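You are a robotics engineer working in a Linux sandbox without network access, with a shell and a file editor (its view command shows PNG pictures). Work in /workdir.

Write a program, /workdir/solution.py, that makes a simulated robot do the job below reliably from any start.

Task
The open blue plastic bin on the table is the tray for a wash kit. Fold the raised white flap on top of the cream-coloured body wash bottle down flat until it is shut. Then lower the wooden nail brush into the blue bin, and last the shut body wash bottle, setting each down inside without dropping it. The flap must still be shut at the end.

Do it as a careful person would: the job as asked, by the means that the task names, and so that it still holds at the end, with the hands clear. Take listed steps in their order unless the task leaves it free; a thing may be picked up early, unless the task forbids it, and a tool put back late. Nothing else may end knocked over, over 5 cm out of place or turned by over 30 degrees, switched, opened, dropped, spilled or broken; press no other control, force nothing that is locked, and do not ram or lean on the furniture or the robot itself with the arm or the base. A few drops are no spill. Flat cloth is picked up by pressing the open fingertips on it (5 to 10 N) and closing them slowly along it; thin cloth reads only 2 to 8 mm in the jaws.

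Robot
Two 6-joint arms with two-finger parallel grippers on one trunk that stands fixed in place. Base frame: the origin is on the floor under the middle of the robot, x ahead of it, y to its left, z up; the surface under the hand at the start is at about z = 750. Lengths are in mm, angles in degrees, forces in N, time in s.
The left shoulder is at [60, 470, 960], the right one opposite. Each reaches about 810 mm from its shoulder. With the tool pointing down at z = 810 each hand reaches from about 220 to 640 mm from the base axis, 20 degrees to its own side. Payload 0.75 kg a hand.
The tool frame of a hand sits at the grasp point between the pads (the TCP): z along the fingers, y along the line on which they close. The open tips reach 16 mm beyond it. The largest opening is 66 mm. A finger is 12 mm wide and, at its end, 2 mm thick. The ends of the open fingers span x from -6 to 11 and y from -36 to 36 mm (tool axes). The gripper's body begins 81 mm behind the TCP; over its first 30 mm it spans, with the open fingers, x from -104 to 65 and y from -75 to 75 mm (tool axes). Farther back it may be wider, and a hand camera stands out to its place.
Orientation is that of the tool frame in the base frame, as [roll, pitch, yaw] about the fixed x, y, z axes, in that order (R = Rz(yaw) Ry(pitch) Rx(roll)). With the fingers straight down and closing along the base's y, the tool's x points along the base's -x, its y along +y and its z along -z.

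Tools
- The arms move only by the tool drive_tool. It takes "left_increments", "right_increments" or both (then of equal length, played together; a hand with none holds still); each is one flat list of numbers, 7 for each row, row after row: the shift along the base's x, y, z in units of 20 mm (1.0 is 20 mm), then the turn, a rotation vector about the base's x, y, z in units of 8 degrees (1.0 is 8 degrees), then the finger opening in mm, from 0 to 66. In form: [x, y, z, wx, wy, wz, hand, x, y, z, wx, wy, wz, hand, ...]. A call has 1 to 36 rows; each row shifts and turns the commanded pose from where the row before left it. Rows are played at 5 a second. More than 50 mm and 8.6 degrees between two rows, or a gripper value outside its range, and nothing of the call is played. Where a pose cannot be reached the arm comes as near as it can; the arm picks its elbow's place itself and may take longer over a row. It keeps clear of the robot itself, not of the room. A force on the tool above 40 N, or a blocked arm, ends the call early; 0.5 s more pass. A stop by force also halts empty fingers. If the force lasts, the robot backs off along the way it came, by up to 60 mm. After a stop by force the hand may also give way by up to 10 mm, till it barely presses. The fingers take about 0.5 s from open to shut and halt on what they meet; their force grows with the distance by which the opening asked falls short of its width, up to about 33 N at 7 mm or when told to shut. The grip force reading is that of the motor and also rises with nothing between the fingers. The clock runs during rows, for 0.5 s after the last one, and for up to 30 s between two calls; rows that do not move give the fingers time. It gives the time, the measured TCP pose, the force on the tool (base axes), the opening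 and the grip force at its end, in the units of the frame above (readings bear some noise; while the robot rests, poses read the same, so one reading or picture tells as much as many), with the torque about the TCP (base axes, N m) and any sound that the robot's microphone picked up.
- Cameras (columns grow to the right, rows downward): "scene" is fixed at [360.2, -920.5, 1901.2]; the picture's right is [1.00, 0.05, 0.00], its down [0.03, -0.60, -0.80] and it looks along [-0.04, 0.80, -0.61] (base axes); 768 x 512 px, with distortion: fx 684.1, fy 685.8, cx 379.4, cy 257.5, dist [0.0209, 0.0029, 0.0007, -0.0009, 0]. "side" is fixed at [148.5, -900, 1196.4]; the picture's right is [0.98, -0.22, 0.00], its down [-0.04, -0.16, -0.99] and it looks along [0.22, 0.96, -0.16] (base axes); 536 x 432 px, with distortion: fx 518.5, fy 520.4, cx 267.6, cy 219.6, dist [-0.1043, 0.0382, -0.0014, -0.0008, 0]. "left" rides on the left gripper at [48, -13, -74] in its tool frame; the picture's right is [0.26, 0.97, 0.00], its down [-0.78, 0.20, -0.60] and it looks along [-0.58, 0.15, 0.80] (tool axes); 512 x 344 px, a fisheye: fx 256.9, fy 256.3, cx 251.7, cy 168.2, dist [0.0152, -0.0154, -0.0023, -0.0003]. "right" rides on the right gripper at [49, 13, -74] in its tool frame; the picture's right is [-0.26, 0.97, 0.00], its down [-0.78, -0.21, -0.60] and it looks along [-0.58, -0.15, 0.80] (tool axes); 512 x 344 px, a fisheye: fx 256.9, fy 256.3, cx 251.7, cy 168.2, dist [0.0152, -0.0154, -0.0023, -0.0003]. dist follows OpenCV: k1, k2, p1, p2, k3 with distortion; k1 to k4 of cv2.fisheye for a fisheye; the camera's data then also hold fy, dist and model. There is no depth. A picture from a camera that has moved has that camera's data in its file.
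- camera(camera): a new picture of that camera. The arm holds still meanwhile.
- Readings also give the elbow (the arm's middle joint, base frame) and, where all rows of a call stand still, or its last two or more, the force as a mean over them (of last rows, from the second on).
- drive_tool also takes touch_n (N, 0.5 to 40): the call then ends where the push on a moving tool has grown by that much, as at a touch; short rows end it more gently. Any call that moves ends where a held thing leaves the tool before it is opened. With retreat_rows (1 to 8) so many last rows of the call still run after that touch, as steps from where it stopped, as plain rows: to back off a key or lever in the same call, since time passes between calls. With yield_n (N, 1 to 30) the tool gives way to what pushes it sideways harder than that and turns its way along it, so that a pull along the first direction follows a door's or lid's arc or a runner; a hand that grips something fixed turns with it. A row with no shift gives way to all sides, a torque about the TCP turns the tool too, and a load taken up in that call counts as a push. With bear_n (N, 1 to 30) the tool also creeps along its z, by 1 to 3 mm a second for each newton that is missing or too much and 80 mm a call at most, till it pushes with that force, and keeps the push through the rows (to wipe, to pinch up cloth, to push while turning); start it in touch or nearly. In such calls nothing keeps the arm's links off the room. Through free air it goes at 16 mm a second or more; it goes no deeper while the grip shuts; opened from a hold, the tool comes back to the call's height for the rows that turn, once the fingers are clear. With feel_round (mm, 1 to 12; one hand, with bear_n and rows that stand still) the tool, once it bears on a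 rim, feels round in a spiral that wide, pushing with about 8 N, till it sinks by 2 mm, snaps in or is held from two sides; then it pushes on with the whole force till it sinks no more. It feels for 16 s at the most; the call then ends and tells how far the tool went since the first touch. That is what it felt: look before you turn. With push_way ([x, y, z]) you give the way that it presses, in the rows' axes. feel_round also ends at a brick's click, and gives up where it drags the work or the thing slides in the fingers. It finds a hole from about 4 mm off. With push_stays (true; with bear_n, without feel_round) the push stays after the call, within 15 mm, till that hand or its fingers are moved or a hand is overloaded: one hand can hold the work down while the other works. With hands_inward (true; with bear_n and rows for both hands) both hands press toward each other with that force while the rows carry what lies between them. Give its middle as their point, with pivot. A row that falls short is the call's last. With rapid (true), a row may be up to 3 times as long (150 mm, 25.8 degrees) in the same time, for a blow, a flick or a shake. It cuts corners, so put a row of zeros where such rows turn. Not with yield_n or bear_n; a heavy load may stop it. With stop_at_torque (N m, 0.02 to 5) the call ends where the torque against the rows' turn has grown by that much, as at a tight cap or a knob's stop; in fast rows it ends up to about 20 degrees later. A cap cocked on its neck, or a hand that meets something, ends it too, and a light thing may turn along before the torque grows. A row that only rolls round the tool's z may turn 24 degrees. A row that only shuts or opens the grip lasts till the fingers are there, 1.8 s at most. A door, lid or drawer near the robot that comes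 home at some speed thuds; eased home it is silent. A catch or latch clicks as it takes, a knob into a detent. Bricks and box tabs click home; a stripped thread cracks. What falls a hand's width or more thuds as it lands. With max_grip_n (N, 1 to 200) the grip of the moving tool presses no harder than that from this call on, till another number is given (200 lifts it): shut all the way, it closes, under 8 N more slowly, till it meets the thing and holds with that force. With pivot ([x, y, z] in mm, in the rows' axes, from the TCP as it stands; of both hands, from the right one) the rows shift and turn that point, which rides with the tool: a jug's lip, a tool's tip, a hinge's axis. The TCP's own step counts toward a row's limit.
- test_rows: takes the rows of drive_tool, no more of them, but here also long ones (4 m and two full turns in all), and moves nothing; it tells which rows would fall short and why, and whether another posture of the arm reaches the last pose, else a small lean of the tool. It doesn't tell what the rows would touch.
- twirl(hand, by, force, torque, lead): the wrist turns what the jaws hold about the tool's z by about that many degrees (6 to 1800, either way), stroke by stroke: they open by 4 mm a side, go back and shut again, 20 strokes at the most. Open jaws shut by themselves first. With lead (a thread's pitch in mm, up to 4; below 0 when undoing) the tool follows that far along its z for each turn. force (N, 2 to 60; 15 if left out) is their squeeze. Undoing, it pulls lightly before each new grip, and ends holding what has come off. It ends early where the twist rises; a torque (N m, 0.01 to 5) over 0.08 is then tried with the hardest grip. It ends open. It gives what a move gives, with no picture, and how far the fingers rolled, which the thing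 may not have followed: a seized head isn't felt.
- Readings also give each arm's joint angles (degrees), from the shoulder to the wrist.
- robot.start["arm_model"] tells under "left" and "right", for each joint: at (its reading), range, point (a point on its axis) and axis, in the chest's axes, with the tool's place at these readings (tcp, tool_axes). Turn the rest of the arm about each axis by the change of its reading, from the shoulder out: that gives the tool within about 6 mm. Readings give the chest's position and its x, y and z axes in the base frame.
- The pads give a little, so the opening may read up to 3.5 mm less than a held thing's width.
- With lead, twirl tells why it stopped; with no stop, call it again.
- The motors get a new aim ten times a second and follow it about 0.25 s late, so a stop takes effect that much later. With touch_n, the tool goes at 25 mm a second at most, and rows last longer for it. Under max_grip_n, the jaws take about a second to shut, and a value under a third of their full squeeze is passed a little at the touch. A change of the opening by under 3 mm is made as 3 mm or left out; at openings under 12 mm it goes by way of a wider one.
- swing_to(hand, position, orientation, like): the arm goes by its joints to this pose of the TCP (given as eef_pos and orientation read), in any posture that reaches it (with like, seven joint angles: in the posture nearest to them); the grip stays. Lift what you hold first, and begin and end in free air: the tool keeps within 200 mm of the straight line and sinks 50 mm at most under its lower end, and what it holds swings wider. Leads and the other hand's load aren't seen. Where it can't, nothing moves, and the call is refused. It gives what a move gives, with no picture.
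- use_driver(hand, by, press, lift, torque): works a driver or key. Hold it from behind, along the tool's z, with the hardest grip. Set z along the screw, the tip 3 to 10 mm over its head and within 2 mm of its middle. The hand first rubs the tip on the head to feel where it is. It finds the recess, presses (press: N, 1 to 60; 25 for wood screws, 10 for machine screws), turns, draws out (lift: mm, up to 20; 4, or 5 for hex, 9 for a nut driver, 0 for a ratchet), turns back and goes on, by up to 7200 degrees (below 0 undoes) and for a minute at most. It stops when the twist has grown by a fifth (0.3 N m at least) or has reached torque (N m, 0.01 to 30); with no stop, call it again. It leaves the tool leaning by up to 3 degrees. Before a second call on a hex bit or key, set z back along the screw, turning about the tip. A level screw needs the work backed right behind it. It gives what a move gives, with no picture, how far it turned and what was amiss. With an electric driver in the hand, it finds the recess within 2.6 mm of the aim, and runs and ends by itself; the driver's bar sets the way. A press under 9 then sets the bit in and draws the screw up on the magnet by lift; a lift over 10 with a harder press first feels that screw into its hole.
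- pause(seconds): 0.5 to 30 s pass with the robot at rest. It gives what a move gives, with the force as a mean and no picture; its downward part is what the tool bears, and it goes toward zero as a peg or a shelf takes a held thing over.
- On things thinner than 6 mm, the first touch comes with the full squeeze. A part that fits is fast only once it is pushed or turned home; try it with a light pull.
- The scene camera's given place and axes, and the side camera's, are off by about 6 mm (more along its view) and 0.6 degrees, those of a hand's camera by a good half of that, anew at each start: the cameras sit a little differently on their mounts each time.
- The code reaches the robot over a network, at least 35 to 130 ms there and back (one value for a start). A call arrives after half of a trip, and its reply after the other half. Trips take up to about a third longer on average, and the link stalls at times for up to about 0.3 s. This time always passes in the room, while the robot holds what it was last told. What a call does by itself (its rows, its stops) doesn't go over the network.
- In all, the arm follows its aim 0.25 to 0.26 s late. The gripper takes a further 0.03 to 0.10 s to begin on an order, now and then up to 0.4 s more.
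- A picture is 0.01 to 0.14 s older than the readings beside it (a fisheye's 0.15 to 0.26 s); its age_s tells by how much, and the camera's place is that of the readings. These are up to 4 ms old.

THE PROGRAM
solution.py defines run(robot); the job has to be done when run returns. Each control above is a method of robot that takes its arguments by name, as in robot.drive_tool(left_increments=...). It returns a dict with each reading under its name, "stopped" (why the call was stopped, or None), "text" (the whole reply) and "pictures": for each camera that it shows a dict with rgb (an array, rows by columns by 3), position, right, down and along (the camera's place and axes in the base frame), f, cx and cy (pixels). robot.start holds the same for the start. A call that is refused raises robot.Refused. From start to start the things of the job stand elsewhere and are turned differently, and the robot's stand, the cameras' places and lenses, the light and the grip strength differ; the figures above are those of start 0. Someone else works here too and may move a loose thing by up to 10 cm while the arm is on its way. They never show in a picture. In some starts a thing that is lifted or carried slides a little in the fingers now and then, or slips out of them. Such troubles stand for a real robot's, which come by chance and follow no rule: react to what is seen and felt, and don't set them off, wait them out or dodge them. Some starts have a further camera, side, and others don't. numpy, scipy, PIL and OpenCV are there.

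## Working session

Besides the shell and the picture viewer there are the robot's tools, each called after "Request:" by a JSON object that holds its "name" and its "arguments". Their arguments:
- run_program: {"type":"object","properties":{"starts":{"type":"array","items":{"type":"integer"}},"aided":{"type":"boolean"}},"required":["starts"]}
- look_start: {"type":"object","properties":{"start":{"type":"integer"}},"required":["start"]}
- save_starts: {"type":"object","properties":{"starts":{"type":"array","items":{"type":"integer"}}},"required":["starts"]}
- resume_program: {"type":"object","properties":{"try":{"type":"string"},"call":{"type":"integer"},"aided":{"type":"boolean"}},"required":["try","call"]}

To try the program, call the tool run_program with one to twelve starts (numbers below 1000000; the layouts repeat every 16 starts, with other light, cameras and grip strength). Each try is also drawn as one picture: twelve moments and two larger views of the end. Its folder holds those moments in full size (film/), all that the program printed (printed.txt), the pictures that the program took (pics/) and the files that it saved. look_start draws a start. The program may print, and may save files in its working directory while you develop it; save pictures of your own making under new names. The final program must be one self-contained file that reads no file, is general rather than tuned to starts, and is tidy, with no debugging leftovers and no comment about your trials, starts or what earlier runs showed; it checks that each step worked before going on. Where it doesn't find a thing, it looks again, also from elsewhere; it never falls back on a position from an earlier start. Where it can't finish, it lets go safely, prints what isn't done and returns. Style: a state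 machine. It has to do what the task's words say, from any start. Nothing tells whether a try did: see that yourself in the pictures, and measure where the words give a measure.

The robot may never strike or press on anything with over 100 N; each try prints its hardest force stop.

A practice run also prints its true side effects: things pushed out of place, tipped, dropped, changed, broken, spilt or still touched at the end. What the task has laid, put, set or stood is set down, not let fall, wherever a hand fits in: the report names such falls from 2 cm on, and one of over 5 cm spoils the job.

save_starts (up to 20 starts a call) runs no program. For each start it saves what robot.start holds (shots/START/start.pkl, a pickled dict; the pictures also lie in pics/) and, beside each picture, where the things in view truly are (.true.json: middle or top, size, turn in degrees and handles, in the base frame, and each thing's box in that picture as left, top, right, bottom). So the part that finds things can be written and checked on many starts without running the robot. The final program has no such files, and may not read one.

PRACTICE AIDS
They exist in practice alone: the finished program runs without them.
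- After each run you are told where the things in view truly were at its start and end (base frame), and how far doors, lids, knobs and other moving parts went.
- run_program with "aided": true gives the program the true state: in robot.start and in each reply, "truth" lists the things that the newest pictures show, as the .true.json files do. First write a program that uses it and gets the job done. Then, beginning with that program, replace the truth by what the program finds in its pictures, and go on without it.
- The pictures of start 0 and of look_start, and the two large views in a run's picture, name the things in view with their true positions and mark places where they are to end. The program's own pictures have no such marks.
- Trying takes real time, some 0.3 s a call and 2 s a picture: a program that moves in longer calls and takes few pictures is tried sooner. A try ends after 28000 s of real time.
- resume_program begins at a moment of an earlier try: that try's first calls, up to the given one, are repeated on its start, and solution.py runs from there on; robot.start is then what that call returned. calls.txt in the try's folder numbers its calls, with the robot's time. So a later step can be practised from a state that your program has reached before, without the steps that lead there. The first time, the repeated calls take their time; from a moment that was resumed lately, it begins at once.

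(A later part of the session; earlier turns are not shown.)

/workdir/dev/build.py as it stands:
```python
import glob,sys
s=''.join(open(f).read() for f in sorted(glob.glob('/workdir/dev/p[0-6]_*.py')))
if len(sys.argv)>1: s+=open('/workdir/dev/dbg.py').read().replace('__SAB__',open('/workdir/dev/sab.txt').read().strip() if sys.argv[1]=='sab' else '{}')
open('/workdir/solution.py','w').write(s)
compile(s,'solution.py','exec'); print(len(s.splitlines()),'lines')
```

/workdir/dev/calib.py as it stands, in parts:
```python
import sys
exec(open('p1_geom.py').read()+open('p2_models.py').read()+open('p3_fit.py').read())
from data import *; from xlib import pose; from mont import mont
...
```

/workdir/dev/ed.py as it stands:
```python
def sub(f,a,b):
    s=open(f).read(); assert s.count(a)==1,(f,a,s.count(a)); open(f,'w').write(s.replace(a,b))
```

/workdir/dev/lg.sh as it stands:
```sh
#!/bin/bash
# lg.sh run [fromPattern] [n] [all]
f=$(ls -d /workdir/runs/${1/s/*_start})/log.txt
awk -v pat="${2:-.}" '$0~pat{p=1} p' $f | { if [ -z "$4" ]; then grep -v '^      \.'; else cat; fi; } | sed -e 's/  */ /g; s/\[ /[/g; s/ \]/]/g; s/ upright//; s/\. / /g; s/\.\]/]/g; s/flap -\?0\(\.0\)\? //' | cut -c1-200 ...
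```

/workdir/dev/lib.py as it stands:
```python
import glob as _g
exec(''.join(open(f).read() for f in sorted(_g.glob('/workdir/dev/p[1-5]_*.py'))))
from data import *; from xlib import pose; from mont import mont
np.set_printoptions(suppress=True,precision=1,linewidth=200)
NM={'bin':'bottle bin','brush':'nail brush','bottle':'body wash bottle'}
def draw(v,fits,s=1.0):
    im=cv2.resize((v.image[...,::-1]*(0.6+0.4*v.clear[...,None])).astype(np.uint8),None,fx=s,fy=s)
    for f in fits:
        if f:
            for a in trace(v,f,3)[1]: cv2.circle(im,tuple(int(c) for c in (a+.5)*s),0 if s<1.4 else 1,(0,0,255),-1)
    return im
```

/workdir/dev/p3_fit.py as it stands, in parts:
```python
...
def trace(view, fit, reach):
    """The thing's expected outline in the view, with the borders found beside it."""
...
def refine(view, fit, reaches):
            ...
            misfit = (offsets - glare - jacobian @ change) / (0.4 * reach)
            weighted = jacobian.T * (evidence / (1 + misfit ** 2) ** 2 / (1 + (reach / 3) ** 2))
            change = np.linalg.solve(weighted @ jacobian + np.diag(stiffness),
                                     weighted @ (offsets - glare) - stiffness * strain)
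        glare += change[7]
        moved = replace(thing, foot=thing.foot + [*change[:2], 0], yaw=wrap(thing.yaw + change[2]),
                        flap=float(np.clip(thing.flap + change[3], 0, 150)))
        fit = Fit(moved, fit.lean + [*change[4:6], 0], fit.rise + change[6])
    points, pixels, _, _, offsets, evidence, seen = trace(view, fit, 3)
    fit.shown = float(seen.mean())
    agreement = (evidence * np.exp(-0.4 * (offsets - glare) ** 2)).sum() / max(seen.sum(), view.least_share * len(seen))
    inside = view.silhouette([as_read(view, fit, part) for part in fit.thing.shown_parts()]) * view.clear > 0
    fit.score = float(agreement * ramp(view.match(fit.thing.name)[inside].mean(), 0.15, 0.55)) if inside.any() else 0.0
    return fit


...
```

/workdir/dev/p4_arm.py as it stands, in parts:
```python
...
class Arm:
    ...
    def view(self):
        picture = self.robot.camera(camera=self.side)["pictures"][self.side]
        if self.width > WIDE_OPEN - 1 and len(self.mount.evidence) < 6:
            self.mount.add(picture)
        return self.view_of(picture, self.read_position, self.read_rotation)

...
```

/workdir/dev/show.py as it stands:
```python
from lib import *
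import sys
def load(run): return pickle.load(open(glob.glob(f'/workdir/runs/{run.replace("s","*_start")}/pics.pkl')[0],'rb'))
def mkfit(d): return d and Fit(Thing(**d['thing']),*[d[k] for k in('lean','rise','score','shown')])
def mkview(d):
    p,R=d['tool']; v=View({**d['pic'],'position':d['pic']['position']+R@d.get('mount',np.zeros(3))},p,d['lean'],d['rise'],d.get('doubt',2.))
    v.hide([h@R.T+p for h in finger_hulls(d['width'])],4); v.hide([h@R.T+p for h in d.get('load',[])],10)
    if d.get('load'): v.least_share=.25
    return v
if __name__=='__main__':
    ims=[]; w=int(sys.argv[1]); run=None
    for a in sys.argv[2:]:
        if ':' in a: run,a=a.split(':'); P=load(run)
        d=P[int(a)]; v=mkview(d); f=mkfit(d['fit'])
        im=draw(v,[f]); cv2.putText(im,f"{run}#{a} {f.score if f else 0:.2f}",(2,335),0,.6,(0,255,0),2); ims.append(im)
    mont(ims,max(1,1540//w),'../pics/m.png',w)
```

```bash
cd /workdir/dev; python3 - <<'EOF'
from ed import sub
sub('p3_fit.py','''    points, pixels, _, _, offsets, evidence, seen = trace(view, fit, 3)
    fit.shown = float(seen.mean())
    agreement = (evidence * np.exp(-0.4 * (offsets - glare) ** 2)).sum() / max(seen.sum(), view.least_share * len(seen))
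''','''    points, _, _, _, offsets, evidence, seen = trace(view, fit, 3)
    fit.shown = float(seen.mean())
    # From close by, small errors of the shapes show as well as the picture's blur.
    spread = np.hypot(1.1, 0.7 * view.focal[0] / np.linalg.norm(points - view.position, axis=1))
    agreement = evidence @ np.exp(-0.5 * ((offsets - glare) / spread) ** 2)
    agreement /= max(seen.sum(), view.least_share * len(seen))
''')
EOF
python3 build.py dbg; python3 t13.py; python3 show.py 512 012s17:1 017s35:18 017s50:24 012s31:5 013s42:20 012s22:16
```

```text
1728 lines
bin 115 true [0.38 0.42 0.47 0.57 0.63] moved [0.09 1.7  1.83] false [0.5]
    012_start17 1 s0.38 sh0.94 [27. 44. 81.] m0.94
    017_start35 18 s0.42 sh0.95 [21. 32. 53.] m0.65
    011_start0/ 1 s0.45 sh0.92 [34. 49. 92.] m0.89
    017_start57 1 s0.46 sh0.75 [24. 35. 67.] m0.94
    012_start30 1 s0.46 sh0.86 [19. 30. 62.] m0.91
    017_start57 2 s0.47 sh0.99 [ 43.  66. 115.] m0.93
brush 216 true [0.18 0.41 0.52 0.68 0.78] moved [0.01 2.3  8.81] false [0.27 0.1  0.1  0.09 0.08]
    012_start19 10 s0.18 sh0.37 [206. 170. 128.] m0.90
    012_start31 5 s0.38 sh1.00 [254. 225. 163.] m0.92
    012_start30 2 s0.41 sh1.00 [222. 185. 136.] m0.92
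    012_start31 3 s0.42 sh1.00 [231. 185. 130.] m0.93
    012_start31 12 s0.45 sh1.00 [254. 211. 155.] m0.93
    012_start31 6 s0.46 sh0.93 [217. 174. 122.] m0.92
bottle 357 true [0.33 0.42 0.46 0.62 0.7 ] moved [0.03 2.78 4.84] false [0.47 0.45 0.45 0.43 0.42]
    017_start50 24 s0.33 sh0.63 [112. 127. 125.] m0.73
    017_start50 23 s0.37 sh0.60 [124. 141. 142.] m0.82
    017_start50 22 s0.41 sh1.00 [114. 131. 129.] m0.74
    012_start22 16 s0.42 sh1.00 [126. 135. 139.] m0.85
    013_start42 20 s0.42 sh1.00 [118. 132. 142.] m0.75
    017_start36 15 s0.43 sh0.86 [141. 158. 160.] m0.82
brightest brush [(254.0, 254.0, 218.0), (254.0, 254.0, 216.0), (254.0, 245.0, 194.0), (254.0, 244.0, 193.0), (254.0, 253.0, 193.0), (254.0, 251.0, 192.0)]
```

View /workdir/pics/m.png

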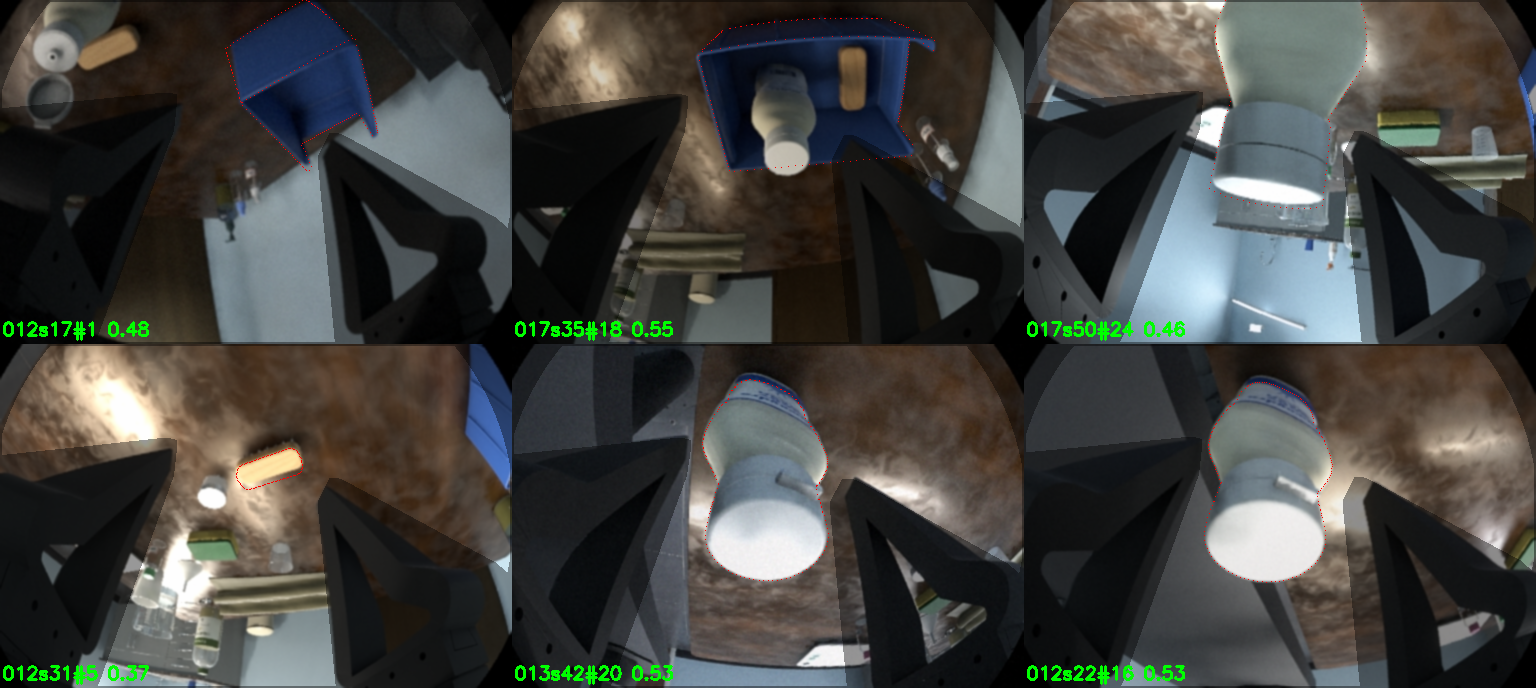

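```bash
cd /workdir/dev; head -20 t1.py | cut -c1-160; timeout 560 python3 t1.py 2>&1 | tail -12 | cut -c1-200
```

```text
from lib import *
import time,sys
from multiprocessing import Pool
def one(a):
    n,p,T,s=a; v=View(p); o=[]
    for name in NM:
        t0=time.time(); m=Thing(name,np.array([0,0,750.]),flap=110 if name=='bottle' else 0)
        f=(find(v,[m],[450,0],700) or [None])[0]; t=T[NM[name]]
        o.append((n,name,*( [*(f.thing.foot[:2]-t['centre'][:2]),wrap(f.thing.yaw-t['yaw'],360 if name=='bin' else 180),f.score,f.shown,f.thing.flap] if f else 
    return o
if __name__=='__main__':
    cv2.setNumThreads(1)
    R=[x for o in Pool(2).map(one,list(fixed())) for x in o]
    bad=[]
    for name in NM:
        A=np.array([r[2:] for r in R if r[1]==name]); ok=(np.hypot(A[:,0],A[:,1])<45)&(abs(A[:,2])<20)
        print(name,ok.sum(),len(A),'sd',A[ok,:3].std(0),'max',abs(A[ok,:3]).max(0),'score*100',np.percentile(A[ok,3],[0,5,20,50,100])*100,'t',A[:,-1].mean())
        for r,k in zip([r for r in R if r[1]==name],ok):
            if not k: print('   ',r[0],np.array(r[2:5]),round(r[5],2),round(r[6],2),round(r[7])); bad.append(r[:2])
bottle 109 120 sd [8.9 9.  1.5] max [28.8 32.3  5.2] score*100 [35.4 53.8 63.9 71.7 86.4] t 2.0936645746231077
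    5side [-109.9 -465.8  -85.6] 0.33 1.0 114
    12scene [  64.2 -418.4   17.4] 0.32 1.0 117
    14side [ 686.7 -514.7   -6.4] 0.26 1.0 112
    21side [ 515.6 -444.5  -66. ] 0.32 1.0 116
    23scene [ 363.1 -512.   -53.6] 0.4 1.0 113
    28side [-145.7 -253.6  -71.2] 0.21 1.0 131
    39scene [-102.2 -558.1   24.8] 0.23 0.94 110
    46side [-120.2 -472.5   54. ] 0.37 1.0 109
    49scene [   1.2 -291.8   60.9] 0.41 1.0 107
    50scene [322.6 251.8  83.8] 0.37 1.0 128
    53side [-197.  -332.3  -79.6] 0.36 1.0 114
```

Request:
{"name": "run_program", "arguments": {"starts": [50,57,46,18,25,28,34,41], "aided": true}}

```text
start 50: the program ran to its end; ended at 590 s after 340 calls; force stops 3, the hardest at 40 N; side effects: none; picture: runs/018_start50/film.png
truly, at the start (base frame, mm): body wash bottle flip lid middle [314.0, -249.0, 944.0], turned to 110.0 degrees (shut 0.0, open 150.0); nail brush middle [503.0, -44.0, 767.0], turned -96.0 degrees; bottle bin middle [575.0, 157.0, 812.0], turned -19.0 degrees; body wash bottle middle [320.0, -220.0, 838.0], turned 168.0 degrees; bottle cap middle [550.0, -280.0, 831.0], turned -85.0 degrees
truly, at the end (base frame, mm): body wash bottle flip lid middle [620.0, 193.0, 934.0], turned to -0.0 degrees (shut 0.0, open 150.0); nail brush middle [582.0, 127.0, 771.0], turned -22.0 degrees; bottle bin middle [575.0, 156.0, 812.0], turned -19.0 degrees; body wash bottle middle [620.0, 193.0, 842.0], turned 67.0 degrees; bottle cap middle [550.0, -280.0, 831.0], turned -85.0 degrees; kitchen scale tare button middle [504.0, -515.0, 769.0], slid to -0.0 (shut 0.0, open 2.0); jar lid middle [540.0, -333.0, 779.0], turned 0.0 degrees
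truly, parts that move: body wash bottle flip lid turns from 0 (shut) to 150 (open) degrees: 110 at the start, -0 to 110 on the way, -0 at the end; kitchen scale tare button slides from 0 (shut) to 2 (open) mm: -0 at the start, -0 to -0 on the way, -0 at the end; white spray button slides from 0 (shut) to 5 (open) mm: -0 at the start, -0 to -0 on the way, -0 at the end; blue spray button slides from 0 (shut) to 5 (open) mm: -0 at the start, -0 to -0 on the way, -0 at the end; soap pump slides from 0 (shut) to 11 (open) mm: -0 at the start, -0 to -0 on the way, -0 at the end; pump swivel turns from 0 (shut) to 360 (open) degrees: 0 at the start, 0 to 0 on the way, 0 at the end
fold: the bottle does not show from close by
fold: the bottle is not as it was
press: the flap has not clicked shut
press: the flap has not clicked shut
press: the flap has not clicked shut
The flap is shut, and brush and bottle are in the bin.

start 57: the program ran to its end; ended at 288 s after 154 calls; force stops 0; side effects: none; picture: runs/018_start57/film.png
truly, at the start (base frame, mm): body wash bottle flip lid middle [282.0, 32.0, 944.0], turned to 110.0 degrees (shut 0.0, open 150.0); nail brush middle [379.0, -293.0, 767.0], turned -5.0 degrees; bottle bin middle [629.0, 111.0, 812.0], turned 48.0 degrees; body wash bottle middle [254.0, 23.0, 838.0], turned -73.0 degrees; dosing cup middle [470.0, -513.0, 774.0], turned -115.0 degrees; sponge middle [333.0, -544.0, 766.0]; jar lid middle [270.0, -423.0, 779.0], turned -45.0 degrees; bottle cap middle [287.0, -502.0, 768.0], turned 91.0 degrees; bottle cap middle [216.0, -619.0, 831.0], turned -140.0 degrees; travel jar middle [270.0, -423.0, 766.0], turned -45.0 degrees; medium travel bottle middle [248.0, -502.0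, 768.0], turned 91.0 degrees; medium travel bottle middle [216.0, -619.0, 793.0], turned -140.0 degrees; funnel middle [301.0, -682.0, 787.0], turned 65.0 degrees; khaki cloth middle [546.0, -722.0, 764.0], its own corners [[354.0, -718.0, 753.0], [455.0, -931.0, 753.0], [745.0, -737.0, 753.0], [651.0, -527.0, 753.0]], 52% lying open; mixing cup middle [205.0, -764.0, 800.0], turned -45.0 degrees
truly, at the end (base frame, mm): body wash bottle flip lid middle [582.0, 143.0, 934.0], turned to -0.0 degrees (shut 0.0, open 150.0); nail brush middle [666.0, 89.0, 771.0], turned -96.0 degrees; bottle bin middle [628.0, 112.0, 812.0], turned 48.0 degrees; body wash bottle middle [582.0, 143.0, 842.0], turned 25.0 degrees; jar lid middle [270.0, -423.0, 779.0], turned -45.0 degrees; travel jar middle [270.0, -423.0, 766.0], turned -45.0 degrees; bottle cap middle [216.0, -619.0, 831.0], turned -140.0 degrees; bottle cap middle [287.0, -502.0, 768.0], turned 91.0 degrees; medium travel bottle middle [248.0, -502.0, 768.0], turned 91.0 degrees; sponge middle [333.0, -544.0, 766.0]; medium travel bottle middle [216.0, -619.0, 793.0], turned -140.0 degrees; dosing cup middle [470.0, -513.0, 774.0], turned -115.0 degrees
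truly, parts that move: body wash bottle flip lid turns from 0 (shut) to 150 (open) degrees: 110 at the start, -0 to 110 on the way, -0 at the end; white spray button slides from 0 (shut) to 5 (open) mm: -0 at the start, -0 to -0 on the way, -0 at the end; blue spray button slides from 0 (shut) to 5 (open) mm: -0 at the start, -0 to -0 on the way, -0 at the end; soap pump slides from 0 (shut) to 11 (open) mm: -0 at the start, -0 to -0 on the way, -0 at the end
The flap is shut, and brush and bottle are in the bin.

start 46: the program ran to its end; ended at 255 s after 139 calls; force stops 0; side effects: none; picture: runs/018_start46/film.png
truly, at the start (base frame, mm): body wash bottle flip lid middle [276.0, 140.0, 944.0], turned to 110.0 degrees (shut 0.0, open 150.0); nail brush middle [524.0, -30.0, 767.0], turned -3.0 degrees; bottle bin middle [329.0, 328.0, 812.0], turned 103.0 degrees; body wash bottle middle [306.0, 141.0, 838.0], turned 91.0 degrees; kitchen scale tare button middle [504.0, -515.0, 769.0], slid to -0.0 (shut 0.0, open 2.0); bottle cap middle [550.0, -280.0, 831.0], turned -85.0 degrees; kitchen scale middle [590.0, -460.0, 759.0], turned -90.0 degrees; medium travel bottle middle [550.0, -280.0, 793.0], turned -85.0 degrees; bottle cap middle [640.0, -285.0, 831.0], turned -95.0 degrees; white spray button middle [649.0, 496.0, 859.0], slid to -0.0 (shut 0.0, open 5.0); spray top middle [649.0, 496.0, 803.0], turned -25.0 degrees; medium travel bottle middle [640.0, -285.0, 793.0], turned -95.0 degrees; blue spray button middle [711.0, 486.0, 874.0], slid to -0.0 (shut 0.0, open 5.0); jar lid middle [477.0, -150.0, 779.0], turned 0.0 degrees; slim spray bottle middle [649.0, 496.0, 795.0], turned -25.0 degrees; mixing cup middle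 [735.0, -395.0, 800.0], turned 0.0 degrees
truly, at the end (base frame, mm): body wash bottle flip lid middle [293.0, 298.0, 934.0], turned to -0.0 degrees (shut 0.0, open 150.0); nail brush middle [371.0, 331.0, 771.0], turned -69.0 degrees; bottle bin middle [329.0, 328.0, 812.0], turned 103.0 degrees; body wash bottle middle [293.0, 298.0, 842.0], turned 108.0 degrees; bottle cap middle [550.0, -280.0, 831.0], turned -85.0 degrees; kitchen scale tare button middle [504.0, -515.0, 769.0], slid to -0.0 (shut 0.0, open 2.0)
truly, parts that move: body wash bottle flip lid turns from 0 (shut) to 150 (open) degrees: 110 at the start, -0 to 110 on the way, -0 at the end; kitchen scale tare button slides from 0 (shut) to 2 (open) mm: -0 at the start, -0 to -0 on the way, -0 at the end; white spray button slides from 0 (shut) to 5 (open) mm: -0 at the start, -0 to -0 on the way, -0 at the end; blue spray button slides from 0 (shut) to 5 (open) mm: -0 at the start, -0 to -0 on the way, -0 at the end
The flap is shut, and brush and bottle are in the bin.

start 18: the program ran to its end; ended at 461 s after 243 calls; force stops 0; side effects: none; picture: runs/018_start18/film.png
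truly, at the start (base frame, mm): body wash bottle flip lid middle [314.0, -249.0, 944.0], turned to 110.0 degrees (shut 0.0, open 150.0); nail brush middle [503.0, -44.0, 767.0], turned -96.0 degrees; bottle bin middle [575.0, 157.0, 812.0], turned -19.0 degrees; body wash bottle middle [320.0, -220.0, 838.0], turned 168.0 degrees; bottle cap middle [550.0, -280.0, 831.0], turned -85.0 degrees; medium travel bottle middle [550.0, -280.0, 793.0], turned -85.0 degrees
truly, at the end (base frame, mm): body wash bottle flip lid middle [615.0, 188.0, 934.0], turned to -0.0 degrees (shut 0.0, open 150.0); nail brush middle [579.0, 126.0, 771.0], turned -22.0 degrees; bottle bin middle [575.0, 157.0, 812.0], turned -19.0 degrees; body wash bottle middle [615.0, 188.0, 842.0], turned 62.0 degrees; bottle cap middle [550.0, -280.0, 831.0], turned -85.0 degrees; kitchen scale tare button middle [504.0, -515.0, 769.0], slid to -0.0 (shut 0.0, open 2.0); jar lid middle [540.0, -333.0, 779.0], turned 0.0 degrees
truly, parts that move: body wash bottle flip lid turns from 0 (shut) to 150 (open) degrees: 110 at the start, -0 to 110 on the way, -0 at the end; kitchen scale tare button slides from 0 (shut) to 2 (open) mm: -0 at the start, -0 to -0 on the way, -0 at the end; white spray button slides from 0 (shut) to 5 (open) mm: -0 at the start, -0 to -0 on the way, -0 at the end; blue spray button slides from 0 (shut) to 5 (open) mm: -0 at the start, -0 to -0 on the way, -0 at the end; soap pump slides from 0 (shut) to 11 (open) mm: -0 at the start, -0 to -0 on the way, -0 at the end; pump swivel turns from 0 (shut) to 360 (open) degrees: 0 at the start, 0 to 0 on the way, 0 at the end
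fold: the flap is still up
fold: the bottle does not show from close by
The flap is shut, and brush and bottle are in the bin.

start 25: the program ran to its end; ended at 302 s after 164 calls; force stops 0; side effects: none; picture: runs/018_start25/film.png
truly, at the start (base frame, mm): body wash bottle flip lid middle [282.0, 32.0, 944.0], turned to 110.0 degrees (shut 0.0, open 150.0); nail brush middle [379.0, -293.0, 767.0], turned -5.0 degrees; bottle bin middle [629.0, 111.0, 812.0], turned 48.0 degrees; body wash bottle middle [254.0, 23.0, 838.0], turned -73.0 degrees; dosing cup middle [470.0, -513.0, 774.0], turned -115.0 degrees; jar lid middle [270.0, -423.0, 779.0], turned -45.0 degrees; sponge middle [333.0, -544.0, 766.0]; bottle cap middle [287.0, -502.0, 768.0], turned 91.0 degrees; bottle cap middle [216.0, -619.0, 831.0], turned -140.0 degrees; travel jar middle [270.0, -423.0, 766.0], turned -45.0 degrees; medium travel bottle middle [248.0, -502.0, 768.0], turned 91.0 degrees; medium travel bottle middle [216.0, -619.0, 793.0], turned -140.0 degrees; funnel middle [301.0, -682.0, 787.0], turned 65.0 degrees; khaki cloth middle [546.0, -722.0, 764.0], its own corners [[354.0, -718.0, 753.0], [455.0, -931.0, 753.0], [745.0, -737.0, 753.0], [651.0, -527.0, 753.0]], 52% lying open
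truly, at the end (base frame, mm): body wash bottle flip lid middle [578.0, 144.0, 934.0], turned to -0.0 degrees (shut 0.0, open 150.0); nail brush middle [655.0, 93.0, 771.0], turned 79.0 degrees; bottle bin middle [628.0, 111.0, 812.0], turned 48.0 degrees; body wash bottle middle [578.0, 145.0, 842.0], turned 33.0 degrees; jar lid middle [270.0, -423.0, 779.0], turned -45.0 degrees; travel jar middle [270.0, -423.0, 766.0], turned -45.0 degrees; bottle cap middle [216.0, -619.0, 831.0], turned -140.0 degrees; bottle cap middle [287.0, -502.0, 768.0], turned 91.0 degrees; medium travel bottle middle [248.0, -502.0, 768.0], turned 91.0 degrees; sponge middle [333.0, -544.0, 766.0]; medium travel bottle middle [216.0, -619.0, 793.0], turned -140.0 degrees; dosing cup middle [470.0, -513.0, 774.0], turned -115.0 degrees
truly, parts that move: body wash bottle flip lid turns from 0 (shut) to 150 (open) degrees: 110 at the start, -0 to 110 on the way, -0 at the end; white spray button slides from 0 (shut) to 5 (open) mm: -0 at the start, -0 to -0 on the way, -0 at the end; blue spray button slides from 0 (shut) to 5 (open) mm: -0 at the start, -0 to -0 on the way, -0 at the end
pick: the brush has moved
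The flap is shut, and brush and bottle are in the bin.

start 28: the program ran to its end; ended at 257 s after 130 calls; force stops 0; side effects: none; picture: runs/018_start28/film.png
truly, at the start (base frame, mm): body wash bottle flip lid middle [367.0, -113.0, 944.0], turned to 110.0 degrees (shut 0.0, open 150.0); nail brush middle [553.0, -304.0, 767.0], turned 163.0 degrees; bottle bin middle [558.0, -8.0, 812.0], turned 100.0 degrees; body wash bottle middle [349.0, -89.0, 838.0], turned -143.0 degrees; jar lid middle [352.0, -423.0, 779.0], turned -45.0 degrees; travel jar middle [352.0, -423.0, 766.0], turned -45.0 degrees; bottle cap middle [333.0, -587.0, 831.0], turned -130.0 degrees; medium travel bottle middle [333.0, -587.0, 793.0], turned -130.0 degrees; sponge middle [509.0, -580.0, 766.0]; bottle cap middle [393.0, -654.0, 831.0], turned -140.0 degrees
truly, at the end (base frame, mm): body wash bottle flip lid middle [495.0, -28.0, 934.0], turned to -0.0 degrees (shut 0.0, open 150.0); nail brush middle [580.0, 7.0, 771.0], turned -91.0 degrees; bottle bin middle [557.0, -8.0, 812.0], turned 100.0 degrees; body wash bottle middle [496.0, -28.0, 842.0], turned -92.0 degrees; bottle cap middle [333.0, -587.0, 831.0], turned -130.0 degrees; jar lid middle [352.0, -423.0, 779.0], turned -45.0 degrees; travel jar middle [352.0, -423.0, 766.0], turned -45.0 degrees; medium travel bottle middle [333.0, -587.0, 793.0], turned -130.0 degrees; bottle cap middle [393.0, -654.0, 831.0], turned -140.0 degrees; medium travel bottle middle [393.0, -654.0, 793.0], turned -140.0 degrees
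truly, parts that move: body wash bottle flip lid turns from 0 (shut) to 150 (open) degrees: 110 at the start, -0 to 110 on the way, -0 at the end; white spray button slides from 0 (shut) to 5 (open) mm: -0 at the start, -0 to -0 on the way, -0 at the end
pick: the bottle does not show from close by
The flap is shut, and brush and bottle are in the bin.

start 34: the program ran to its end; ended at 1122 s after 776 calls; force stops 14, the hardest at 40 N; side effects: none; picture: runs/018_start34/film.png
truly, at the start (base frame, mm): body wash bottle flip lid middle [314.0, -249.0, 944.0], turned to 110.0 degrees (shut 0.0, open 150.0); nail brush middle [503.0, -44.0, 767.0], turned -96.0 degrees; bottle bin middle [575.0, 157.0, 812.0], turned -19.0 degrees; body wash bottle middle [320.0, -220.0, 838.0], turned 168.0 degrees; bottle cap middle [550.0, -280.0, 831.0], turned -85.0 degrees; medium travel bottle middle [550.0, -280.0, 793.0], turned -85.0 degrees; jar lid middle [540.0, -333.0, 779.0], turned 0.0 degrees
truly, at the end (base frame, mm): body wash bottle flip lid middle [621.0, 179.0, 934.0], turned to -0.0 degrees (shut 0.0, open 150.0); nail brush middle [575.0, 127.0, 771.0], turned -19.0 degrees; bottle bin middle [576.0, 156.0, 812.0], turned -19.0 degrees; body wash bottle middle [620.0, 179.0, 842.0], turned 57.0 degrees; bottle cap middle [550.0, -280.0, 831.0], turned -85.0 degrees; kitchen scale tare button middle [504.0, -515.0, 769.0], slid to -0.0 (shut 0.0, open 2.0); jar lid middle [540.0, -333.0, 779.0], turned 0.0 degrees
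truly, parts that move: body wash bottle flip lid turns from 0 (shut) to 150 (open) degrees: 110 at the start, -0 to 110 on the way, -0 at the end; kitchen scale tare button slides from 0 (shut) to 2 (open) mm: -0 at the start, -0 to -0 on the way, -0 at the end; white spray button slides from 0 (shut) to 5 (open) mm: -0 at the start, -0 to -0 on the way, -0 at the end; blue spray button slides from 0 (shut) to 5 (open) mm: -0 at the start, -0 to -0 on the way, -0 at the end; soap pump slides from 0 (shut) to 11 (open) mm: -0 at the start, -0 to -0 on the way, -0 at the end; pump swivel turns from 0 (shut) to 360 (open) degrees: 0 at the start, 0 to 0 on the way, 0 at the end
press: the flap has not clicked shut
press: the flap has not clicked shut
press: the flap has not clicked shut
press: the flap has not clicked shut
press: the flap has not clicked shut
press: the flap has not clicked shut
press: the flap has not clicked shut
press: the flap has not clicked shut
press: the flap has not clicked shut
press: the flap has not clicked shut
press: the flap has not clicked shut
press: the flap has not clicked shut
press: the flap has not clicked shut
press: the flap has not clicked shut
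The flap is shut, and brush and bottle are in the bin.

start 41: the program ran to its end; ended at 272 s after 151 calls; force stops 1, the hardest at 40 N; side effects: none; picture: runs/018_start41/film.png
truly, at the start (base frame, mm): body wash bottle flip lid middle [282.0, 32.0, 944.0], turned to 110.0 degrees (shut 0.0, open 150.0); nail brush middle [379.0, -293.0, 767.0], turned -5.0 degrees; bottle bin middle [629.0, 111.0, 812.0], turned 48.0 degrees; body wash bottle middle [254.0, 23.0, 838.0], turned -73.0 degrees; dosing cup middle [470.0, -513.0, 774.0], turned -115.0 degrees; sponge middle [333.0, -544.0, 766.0]; jar lid middle [270.0, -423.0, 779.0], turned -45.0 degrees; bottle cap middle [287.0, -508.0, 768.0], turned 91.0 degrees; bottle cap middle [216.0, -619.0, 831.0], turned -140.0 degrees; travel jar middle [270.0, -423.0, 766.0], turned -45.0 degrees; medium travel bottle middle [249.0, -508.0, 768.0], turned 91.0 degrees; medium travel bottle middle [216.0, -619.0, 793.0], turned -140.0 degrees; funnel middle [301.0, -682.0, 787.0], turned 65.0 degrees; khaki cloth middle [546.0, -722.0, 764.0], its own corners [[354.0, -718.0, 753.0], [455.0, -931.0, 753.0], [745.0, -737.0, 753.0], [651.0, -527.0, 753.0]], 52% lying open; mixing cup middle [205.0, -764.0, 800.0], turned -45.0 degrees
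truly, at the end (base frame, mm): body wash bottle flip lid middle [584.0, 141.0, 934.0], turned to -0.0 degrees (shut 0.0, open 150.0); nail brush middle [652.0, 86.0, 771.0], turned -107.0 degrees; bottle bin middle [628.0, 111.0, 812.0], turned 48.0 degrees; body wash bottle middle [584.0, 141.0, 842.0], turned 32.0 degrees; jar lid middle [270.0, -423.0, 779.0], turned -45.0 degrees; travel jar middle [270.0, -423.0, 766.0], turned -45.0 degrees; bottle cap middle [216.0, -619.0, 831.0], turned -140.0 degrees; bottle cap middle [287.0, -508.0, 768.0], turned 91.0 degrees; medium travel bottle middle [249.0, -508.0, 768.0], turned 91.0 degrees; sponge middle [333.0, -544.0, 766.0]; medium travel bottle middle [216.0, -619.0, 793.0], turned -140.0 degrees; dosing cup middle [470.0, -513.0, 774.0], turned -115.0 degrees
truly, parts that move: body wash bottle flip lid turns from 0 (shut) to 150 (open) degrees: 110 at the start, -0 to 110 on the way, -0 at the end; white spray button slides from 0 (shut) to 5 (open) mm: -0 at the start, -0 to -0 on the way, -0 at the end; blue spray button slides from 0 (shut) to 5 (open) mm: -0 at the start, -0 to -0 on the way, -0 at the end; pump swivel turns from 0 (shut) to 360 (open) degrees: 0 at the start, 0 to 0 on the way, 0 at the end
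The flap is shut, and brush and bottle are in the bin.
```

```bash
cd /workdir/dev; ./lg.sh 018s34 'SEARCH' 75 a | cut -c1-170
```

```text
SEARCH bottle call 0 t 0
 .1 t8 l n15 d[-2.9 327.6 49.9] at [281.2 402.3 1124.9] F [10 -4 8] w 66.1 flap 110.0 
 .2 t11 r n8 d[1.8 -28.6 -114] at [293 -230 1013.8] F [9 10 3] w 66.1 flap 110.0 rerr 0.9 s421
 see#0 bottle z1014 s0.84 sh1.00 [314.6 -217.3 750] yaw 172 flap 109 lean [-0.9 -0.5 0] rise -1.7 err [-5.4 2.7] 4.1
SEARCH bin call 3 t 11
 .4 t18 r n9 d[-14.9 -166.6 109.8] at [280.5 -396.3 1124.6] F [2 0 -8] w 66.1 flap 110.0 rerr 1.5 s430
 .5 t21 l n12 d[126.7 -224.3 -94.7] at [400.3 181 1028.1] F [-10 10 -4] w 66.1 flap 110.0 rerr 0.8 s460
 see#1 bin z1028 s0.83 sh0.96 [570.4 151.7 750] yaw -19 lean [2.5 -1 -3.2] rise 2.4 err [-4.6 -5.3] -0.3
SEARCH brush call 6 t 21
 .7 t26 l n6 d[11 -125.2 -19.5] at [415.4 56.6 1007.5] F [-16 17 -8] w 66.1 flap 110.0 rerr 0.6 s545
 see#2 brush z1010 s0.88 sh1.00 [505.2 -52.7 750] yaw 83 lean [2.7 -2.4 -3.2] rise 2.3 err [2.2 -8.7] -1.1
FOLD None call 8 t 26
 .9 t31 l n17 d[-137.4 346 118.5] at [281.4 396.7 1130.1] F [11 -4 7] w 66.1 flap 110.0 rerr 2.6 s435
 stance right [0.9 -0.1 0]
 .10 t33 r n10 d[30.7 182.5 -114.3] at [306.4 -218 1016.3] F [-7 -8 -2] w 66.1 flap 110.0 rerr 0.8 s436
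 see#3 bottle z1015 s0.75 sh1.00 [316.9 -216.1 750] yaw 172 flap 109 lean [-0.8 -0.7 0] rise -2.1 err [-3.1 3.9] 3.6
 .12 t36 r n4 d[5.2 -20.7 -9.2] at [314.8 -233.5 1000] F [10 11 4] w 66.1 flap 110.0 rerr 0.7 s424
 see#4 bottle z998 s0.79 sh1.00 [317 -217.7 750] yaw 172 flap 110 lean [-1.1 -0.8 0] rise -1.1 err [-3 2.3] 4.4
 .14 t40 r n5 d[-0.5 -3.3 -50.7] at [313.2 -238.4 958.5] F [0 1 8] w 66.1 flap 110.0 rerr 0.6 s395
 .15 t41 r n3 d[2.9 3.2 2.5] at [314 -237.9 956.6] F [-9 -9 -4] w 66.1 flap 110.0 rerr 0.4 s395
 .16 t42 r n4 d[0.2 8.8 8.3] at [316.5 -229.8 965] F [-9 -9 -4] w 66.1 flap 110.0 rerr 0.4 s407
 .17 t43 r n4 d[1.7 6.5 5.8] at [317.2 -222.3 971.4] F [-8 -10 -4] w 66.1 flap 104.3 rerr 0.6 s414
 .18 t45 r n4 d[-1.4 12.3 3.2] at [316.4 -209.9 974.7] F [-9 -10 -5] w 66.1 flap 85.0 rerr 0.5 s423
 .19 t46 r n3 d[2 6.7 1.3] at [317.3 -202.8 975.9] F [-8 -11 -5] w 66.1 flap 72.3 rerr 0.2 s429
 .20 t47 r n3 d[3.5 6.2 -1.7] at [320.9 -197.2 973.7] F [-8 -10 -5] w 66.1 flap 60.4 rerr 0.6 s434
 .21 t48 r n4 d[-0.9 11.9 -3] at [319.2 -186.5 971] F [-8 -10 -2] w 66.1 flap 42.7 rerr 0.2 s438
 .22 t50 r n3 d[4.2 3.9 -5.4] at [324.1 -181 967.3] F [-3 -5 2] w 66.1 flap 30.6 rerr 0.4 s442
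 .23 t51 r n4 d[-3.9 2.3 -12] at [322.9 -178.3 958.1] F [3 1 6] w 66.1 flap 13.3 rerr 0.3 s439
 .24 t52 r n4 d[1.2 0.2 57.2] at [322.4 -176.9 997.8] F [1 1 -9] w 66.1 flap 13.2 rerr 0.6 s461
 see#5 bottle z997 s0.61 sh0.95 [319.8 -217.7 750] yaw 172 flap 9 lean [-0.9 -0.9 0] rise -1.1 err [-0.2 2.3] 3.7
PRESS None call 25 t 52
 stance right [0.8 -0.1 0]
 .26 t58 r n3 d[-0.4 -0.3 18.8] at [323.1 -175.7 1016.4] F [1 1 -8] w 66.1 flap 13.2 rerr 0.4 s470
 .27 t59 r n3 d[-1.4 -33.6 -4.7] at [320.9 -208.2 1017.2] F [10 11 4] w 66.1 flap 13.2 rerr 0.6 s449
 .28 t60 r n3 d[-0.7 3.6 -26] at [319.3 -206.6 1003.3] F [-1 1 6] w 66.1 flap 13.2 rerr 0.7 s442
 see#6 bottle z1002 s0.75 sh1.00 [318.4 -216.8 750] yaw 174 flap 15 lean [-0.8 -0.9 0] rise 1.3 err [-1.6 3.2] 5.7
 .30 t65 r n2 d[0 0 0] at [319.3 -206.7 1002.2] F [-0 -2 3] w 0.0 flap 13.2 rerr 0.9 s442
 .31 t66 r n5 d[0.2 -0.4 -37.5] at [320.2 -208.4 964.6] F [1 1 6] w 0.0 flap 13.2 rerr 0.9 s421
 .32 t68 r n3 d[-0.8 5.1 3] at [318 -204.3 964] F [-9 -9 -4] w 0.0 flap 13.2 rerr 0.5 s423
 .33 t69 r n3 d[2.4 -3.9 9.5] at [319.8 -206.3 964.6] F [-0 0 -6] w 0.0 flap 13.2 rerr 0.4 s424
 .34 t70 r n2 d[0 0 -4] at [320.7 -206.5 964.6] F [7 7 3] w 0.0 flap 13.2 rerr 0.5 s423
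 .35 t71 r n2 d[-0.4 0.1 -4] at [321.2 -206.5 962.2] F [9 7 4] w 0.0 flap 13.2 rerr 0.7 s422
 .36 t72 r n2 d[-0.7 0.1 -4] at [320.4 -206.6 959.3] F [8 6 2] w 0.0 flap 13.0 rerr 0.8 s419
 .37 t73 r n2 d[-0.3 0.1 -4] at [320 -206.4 956.8] F [6 5 4] w 0.0 flap 9.0 rerr 0.9 s417
 .38 t74 r n2 d[-0.1 0 -4] at [319.9 -206 954.5] F [6 4 6] w 0.0 flap 5.2 rerr 1.2 s416
 .39 t74 r n2 d[-0 -0.2 -4] at [320.4 -204.6 954.1] F [8 8 13] w 0.0 flap 4.3 rerr 1.7 s415
 .40 t76 r n2 d[-0.3 -0.9 -4] at [320.8 -204.2 953.9] F [6 7 17] w 0.0 flap 4.0 rerr 2.4 s413
 .41 t76 r n2 d[-0.5 -1.1 -4] at [320.3 -204.6 953.7] F [5 7 22] w 0.0 flap 3.7 rerr 3.0 s410
 .42 t77 r n2 d[-0.2 -0.9 -4] at [320.2 -204.9 951.7] F [3 5 22] w 0.0 flap 0.5 rerr 3.3 s408 heard: click
 .43 t78 r n3 d[0 0 23.1] at [316.5 -210.1 957.8] F [-7 -5 -5] w 0.0 rerr 1.0 s413
 .44 t80 r n3 d[0 0 20] at [316.5 -209.9 970.9] F [-0 -0 -8] w 0.0 rerr 0.7 s423
 .45 t81 r n4 d[-1.4 0.4 29] at [316.6 -208.3 998.6] F [-0 2 -8] w 0.0 rerr 0.3 s438
 .46 t82 r n2 d[0 0 0] at [316.3 -208 1000.9] F [1 2 -5] w 65.9 rerr 0.6 s438
 see#7 bottle z1002 s0.78 sh1.00 [318.7 -216.5 750] yaw 174 flap 4 lean [-0.8 -0.8 0] rise 1.9 err [-1.3 3.5] 5.8
PICK brush call 47 t 82
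 .48 t87 r n3 d[-0.3 -0.7 12.1] at [317 -209.8 1011.3] F [1 1 -9] w 65.9 rerr 0.4 s444
 .49 t89 r n10 d[-40.7 -190 100.3] at [282 -395.8 1122.2] F [9 5 5] w 65.9 rerr 1.4 s430
 transfer right brush [380 -100 750] 135 [265.1 -10 22.4 6.3] [0 0 0 -8 -0.5] cost [1.9] [0.5]
 .52 t113 r n16 d[187.6 303.4 -117] at [461.9 -99.3 1003.5] F [-14 -13 -4] w 65.9 rerr 3.1 s545
 see#8 brush z1005 s1.00 sh0.90 [503.8 -43.1 750] yaw 87 lean [-1 -0.6 0] rise -0.5 err [0.8 0.9] 2.8
 .54 t115 r n3 d[-2.2 -4.8 28.1] at [462.1 -98.4 1014.3] F [17 16 5] w 65.9 rerr 0.5 s542
 .55 t117 r n6 d[-3.8 16 -16] at [459 -85.7 1015.1] F [-17 -16 -8] w 65.9 rerr 0.7 s566
 .56 t120 r n14 d[32 38.1 -166.7] at [490.4 -48.3 849.9] F [2 1 6] w 65.9 rerr 0.6 s563
 see#9 brush z849 s0.97 sh1.00 [503.9 -44.8 750] yaw 87 lean [-1.1 -0.7 0] rise -2.5 err [0.9 -0.8] 2.9
 .58 t123 r n7 d[8 -28.9 -48.3] at [496.6 -74.9 804.1] F [3 3 5] w 65.9 rerr 1.1 s550
 .59 t124 r n3 d[6.9 3.9 4.7] at [501.7 -74.7 804.3] F [-15 -12 3] w 65.9 rerr 0.9 s551
 .60 t125 r n3 d[-2.1 8.5 -22.2] at [499.6 -67.9 781.4] F [-14 -12 4] w 65.9 rerr 0.6 s552
 see#10 brush z779 s0.78 sh0.74 [502.9 -44.5 750] yaw 87 lean [-1.1 -0.7 0] rise -2.7 err [-0.1 -0.5] 2.6
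 .62 t126 r n3 d[1.6 -2.4 1.9] at [501.5 -68 782.8] F [-14 -13 3] w 65.9 rerr 0.2 s554
 !! moved nail brush [503.0, -44.0, 767.0] -> [506.0, -44.0, 767.0] yaw -96.0 -94.0 tilt 0
 .63 t128 r n2 d[0 0 0] at [501.7 -68.2 782.8] F [-10 -10 2] w 35.8 rerr 0.4 s554
 .64 t133 r n20 d[-36.2 -32.5 252.7] at [469.7 -95.4 1012.9] F [0 0 -8] w 35.8 held [5.3 23.4 -15.9] tilt 0 z 979.0 rerr 0.6 s570
PLACE brush call 64 t 133
SET_DOWN brush call 64 t 133
 .65 t135 r n8 d[-86.9 -27.2 -4.8] at [386.4 -122.9 1016.9] F [18 16 3] w 35.8 held [-17.4 14.9 -14.9] tilt 17 z 979.0 rerr 2.1 s564
```

```bash
cd /workdir/dev; ./lg.sh 018s50 'SEARCH' 40 | cut -c1-170; echo; ./lg.sh 018s18 'SEARCH' 34 | cut -c1-170; echo; grep -B6 -A6 SETBACK ../runs/018_start28/log.txt | grep -v '^      \.' | cut -c1-170
```

```text
SEARCH bottle call 0 t 0
 see#0 bottle z1016 s0.90 sh1.00 [315 -218.1 750] yaw 172 flap 110 lean [-1 -0.4 0] rise -0.3 err [-5 1.9] 4.2
SEARCH bin call 3 t 11
 see#1 bin z1021 s0.84 sh0.86 [570.2 155.1 750] yaw -19 lean [2.3 -1 -2.3] rise 3.6 err [-4.8 -1.9] 0.3
SEARCH brush call 6 t 23
 see#2 brush z1005 s1.01 sh1.00 [499.7 -40.9 750] yaw 87 lean [-0.8 -0.5 0] rise -0.1 err [-3.3 3.1] 2.9
FOLD None call 9 t 33
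 stance right [0.7 -0.1 0]
 see#3 bottle z1023 s0.78 sh1.00 [315 -215.5 750] yaw 171 flap 109 lean [-0.6 -0.5 0] rise -2.2 err [-5 4.5] 3.4
 see#4 bottle z1001 s0.88 sh1.00 [315.9 -217.7 750] yaw 172 flap 110 lean [-0.9 -0.5 0] rise -0.6 err [-4.1 2.3] 4.1
 see#5 bottle z997 s0.63 sh0.95 [318.8 -218.1 750] yaw 171 flap 10 lean [-1 -0.7 0] rise -1.1 err [-1.2 1.9] 2.5
PRESS None call 27 t 59
 stance right [0.8 -0.1 0]
 see#6 bottle z1002 s0.80 sh1.00 [317.1 -216.7 750] yaw 172 flap 14 lean [-0.6 -0.5 0] rise -0.2 err [-2.9 3.3] 3.5
 !! moved body wash bottle [320.0, -219.0, 838.0] -> [318.0, -221.0, 838.0] yaw 168.0 168.0 tilt 1
 see#7 bottle z1004 s0.81 sh1.00 [317.2 -217.3 750] yaw 173 flap 4 lean [-0.7 -0.6 0] rise 1.9 err [-2.8 2.7] 4.9
PICK brush call 49 t 91
 transfer right brush [380 -100 750] 135 [148.9 -10 22.8 7.7] [0 0 0 -7.1 -0.5] cost [2.2] [0.4]
 see#8 brush z1006 s0.92 sh1.00 [503 -42.5 750] yaw 87 lean [-1 -0.3 0] rise -0.7 err [0 1.5] 2.7
 see#9 brush z849 s0.93 sh1.00 [503.6 -42.6 750] yaw 86 lean [-0.8 -0.5 0] rise -1.9 err [0.6 1.4] 2.5
 see#10 brush z782 s0.90 sh0.75 [502.7 -42.8 750] yaw 86 lean [-1 -0.6 0] rise -1.8 err [-0.3 1.2] 2.2
PLACE brush call 66 t 141
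SET_DOWN brush call 66 t 141
 !! moved nail brush [382.0, -103.0, 769.0] -> [377.0, -107.0, 767.0] yaw -47.0 -47.0 tilt 0
PICK brush call 81 t 165
 transfer left bin [570.2 155.1 750] -19 [252.9 27.1 19.2 -9.4] [11.2 -14.7 180 -11.8 -8] cost [8.2] [7.9]
 see#11 brush z1001 s0.95 sh1.00 [374.9 -114.5 750] yaw 132 lean [1.4 -1.4 -2.3] rise 2.7 err [-2.1 -7.5] -0.7
 see#12 brush z829 s0.84 sh1.00 [381.2 -107.8 750] yaw 134 lean [1.3 -2.7 -2.3] rise -4.1 err [4.2 -0.8] 0.6
 see#13 brush z824 s0.84 sh1.00 [381.6 -107.7 750] yaw 133 lean [1.6 -3.3 -2.3] rise -4.5 err [4.6 -0.7] 0.2
 see#14 brush z781 s0.84 sh0.68 [377.7 -104.9 750] yaw 133 lean [2.2 -2.6 -2.3] rise -5.2 err [0.7 2.1] 0.2
 !! moved nail brush [377.0, -107.0, 767.0] -> [374.0, -110.0, 767.0] yaw -47.0 -49.0 tilt 0
PLACE brush call 99 t 202
 see#15 bin z1024 s0.71 sh0.48 [572.2 161.4 750] yaw -20 lean [4.5 -1.3 -2.3] rise -4.1 err [-2.8 4.4] -0.8
 plan left bin [13.2 -27.3 180 -7.1 -7.8] 8.5
SET_DOWN brush call 101 t 205
 !! moved nail brush [582.0, 127.0, 771.0] -> [582.0, 128.0, 771.0] yaw -22.0 -21.0 tilt 0
INSPECT None call 120 t 233
 see#16 bin z1040 s0.85 sh0.86 [570.6 154.8 750] yaw -19 lean [2.3 -0.9 -2.3] rise 1.2 err [-4.4 -2.2] 0.1
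 see#17 brush z1045 s1.06 sh0.58 [579.8 131.8 754] yaw 158 lean [4.1 -1.8 -2.3] rise -3.7 err [-2.2 3.8] -0.6
PICK bottle call 122 t 236

SEARCH bottle call 0 t 0
 see#0 bottle z1012 s1.01 sh1.00 [314.8 -218.4 750] yaw 172 flap 110 lean [-1.2 -0 0] rise -1.2 err [-5.2 1.6] 4.0
SEARCH bin call 3 t 11
 see#1 bin z1022 s0.80 sh0.97 [572.2 154.3 750] yaw -19 lean [2.3 -0.8 -3] rise 4.1 err [-2.8 -2.7] -0.0
SEARCH brush call 6 t 23
 see#2 brush z1011 s0.82 sh1.00 [505.2 -49.2 750] yaw 83 lean [2.8 -1.8 -3] rise 3.9 err [2.2 -5.2] -0.8
FOLD None call 8 t 27
 stance right [0.6 -0.1 0]
 see#3 bottle z1013 s0.90 sh1.00 [315.6 -215.7 750] yaw 171 flap 109 lean [-0.8 -0.1 0] rise -2.7 err [-4.4 4.3] 3.2
 see#4 bottle z998 s0.97 sh1.00 [315.5 -217.6 750] yaw 172 flap 110 lean [-0.9 -0.2 0] rise -2.0 err [-4.5 2.4] 4.3
 see#5 bottle z996 s0.76 sh0.94 [318 -212.9 750] yaw 174 flap 24 lean [1.5 0.1 0] rise 2.3 err [-2 7.1] 6.4
 ** SETBACK Setback('the flap is still up')
RECOVER None call 25 t 54
FOLD None call 26 t 59
 stance right [0.7 -0.3 0.1]
 see#6 bottle z1015 s0.97 sh1.00 [315.8 -215.7 750] yaw 170 flap 16 lean [-0.4 -0.4 0] rise -0.1 err [-4.2 4.3] 1.6
 see#7 bottle z1001 s0.79 sh0.99 [318.1 -217.7 750] yaw 171 flap 12 lean [-0.8 -0.3 0] rise -0.8 err [-1.9 2.3] 3.2
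 see#8 bottle z997 s0.73 sh0.94 [318.9 -216.2 750] yaw 173 flap 14 lean [0.1 -0.3 0] rise 0.3 err [-1.1 3.8] 4.6
PRESS None call 36 t 75
 stance right [0.8 -0.2 0.1]
 see#9 bottle z999 s0.95 sh1.00 [317 -217.3 750] yaw 174 flap 16 lean [-0.6 -0.2 0] rise 1.0 err [-3 2.7] 5.5
 see#10 bottle z1007 s0.95 sh1.00 [317 -218.2 750] yaw 173 flap 2 lean [-1.1 -0.1 0] rise 0.7 err [-3 1.8] 5.3
PICK brush call 54 t 101
 transfer right brush [380 -100 750] 135 [265.3 -10 22.5 6.3] [0 0 0 -6.8 -0.6] cost [1.9] [0.4]
 see#11 brush z1001 s1.05 sh1.00 [500.8 -41.7 750] yaw 87 lean [-1.1 0.1 0] rise -0.6 err [-2.2 2.3] 2.6
 see#12 brush z849 s0.95 sh1.00 [501.6 -42 750] yaw 87 lean [-1 -0.1 0] rise -3.4 err [-1.4 2] 2.8
 see#13 brush z783 s0.88 sh0.72 [501.5 -42 750] yaw 87 lean [-0.9 -0.1 0] rise -2.4 err [-1.5 2] 2.5
 !! moved nail brush [503.0, -44.0, 767.0] -> [506.0, -44.0, 767.0] yaw -96.0 -95.0 tilt 0
PLACE brush call 75 t 155
SET_DOWN brush call 75 t 155
 !! moved nail brush [381.0, -105.0, 770.0] -> [376.0, -110.0, 767.0] yaw -47.0 -47.0 tilt 0
PICK brush call 90 t 179
 transfer left bin [572.2 154.3 750] -19 [252.9 26.6 16.5 -10.3] [13 -25.3 180 -11.4 -7] cost [7.8] [8.7]
 see#14 brush z1003 s0.89 sh1.00 [377.3 -116.6 750] yaw 132 lean [1.7 -2.1 -3] rise 3.0 err [1.3 -6.6] -1.3

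   see#15 bottle z968 s0.58 sh0.61 upright [352.2 -96.8 750. ] yaw -137 flap 0 lean [ 2.5 -0.5  0.1] rise -1.8 err [ 3.2 -7.8] 5.5
   see#16 bottle z919 s0.44 sh0.65 upright [354.7 -97.  750. ] yaw -134 flap 0 lean [ 2.5 -1.1  0.1] rise -2.2 err [ 5.7 -8. ] 9.1
  ** SETBACK Setback('the bottle does not show from close by')
RECOVER bottle call 95 t 186
SEARCH bottle call 96 t 191
   see#17 bottle z1018 s0.69 sh1.00 upright [351.4 -95.8 750. ] yaw -143 flap 8 lean [ 2.1 -1.7  0.1] rise 0.6 err [ 2.4 -6.8] -0.4
PICK bottle call 98 t 195
```

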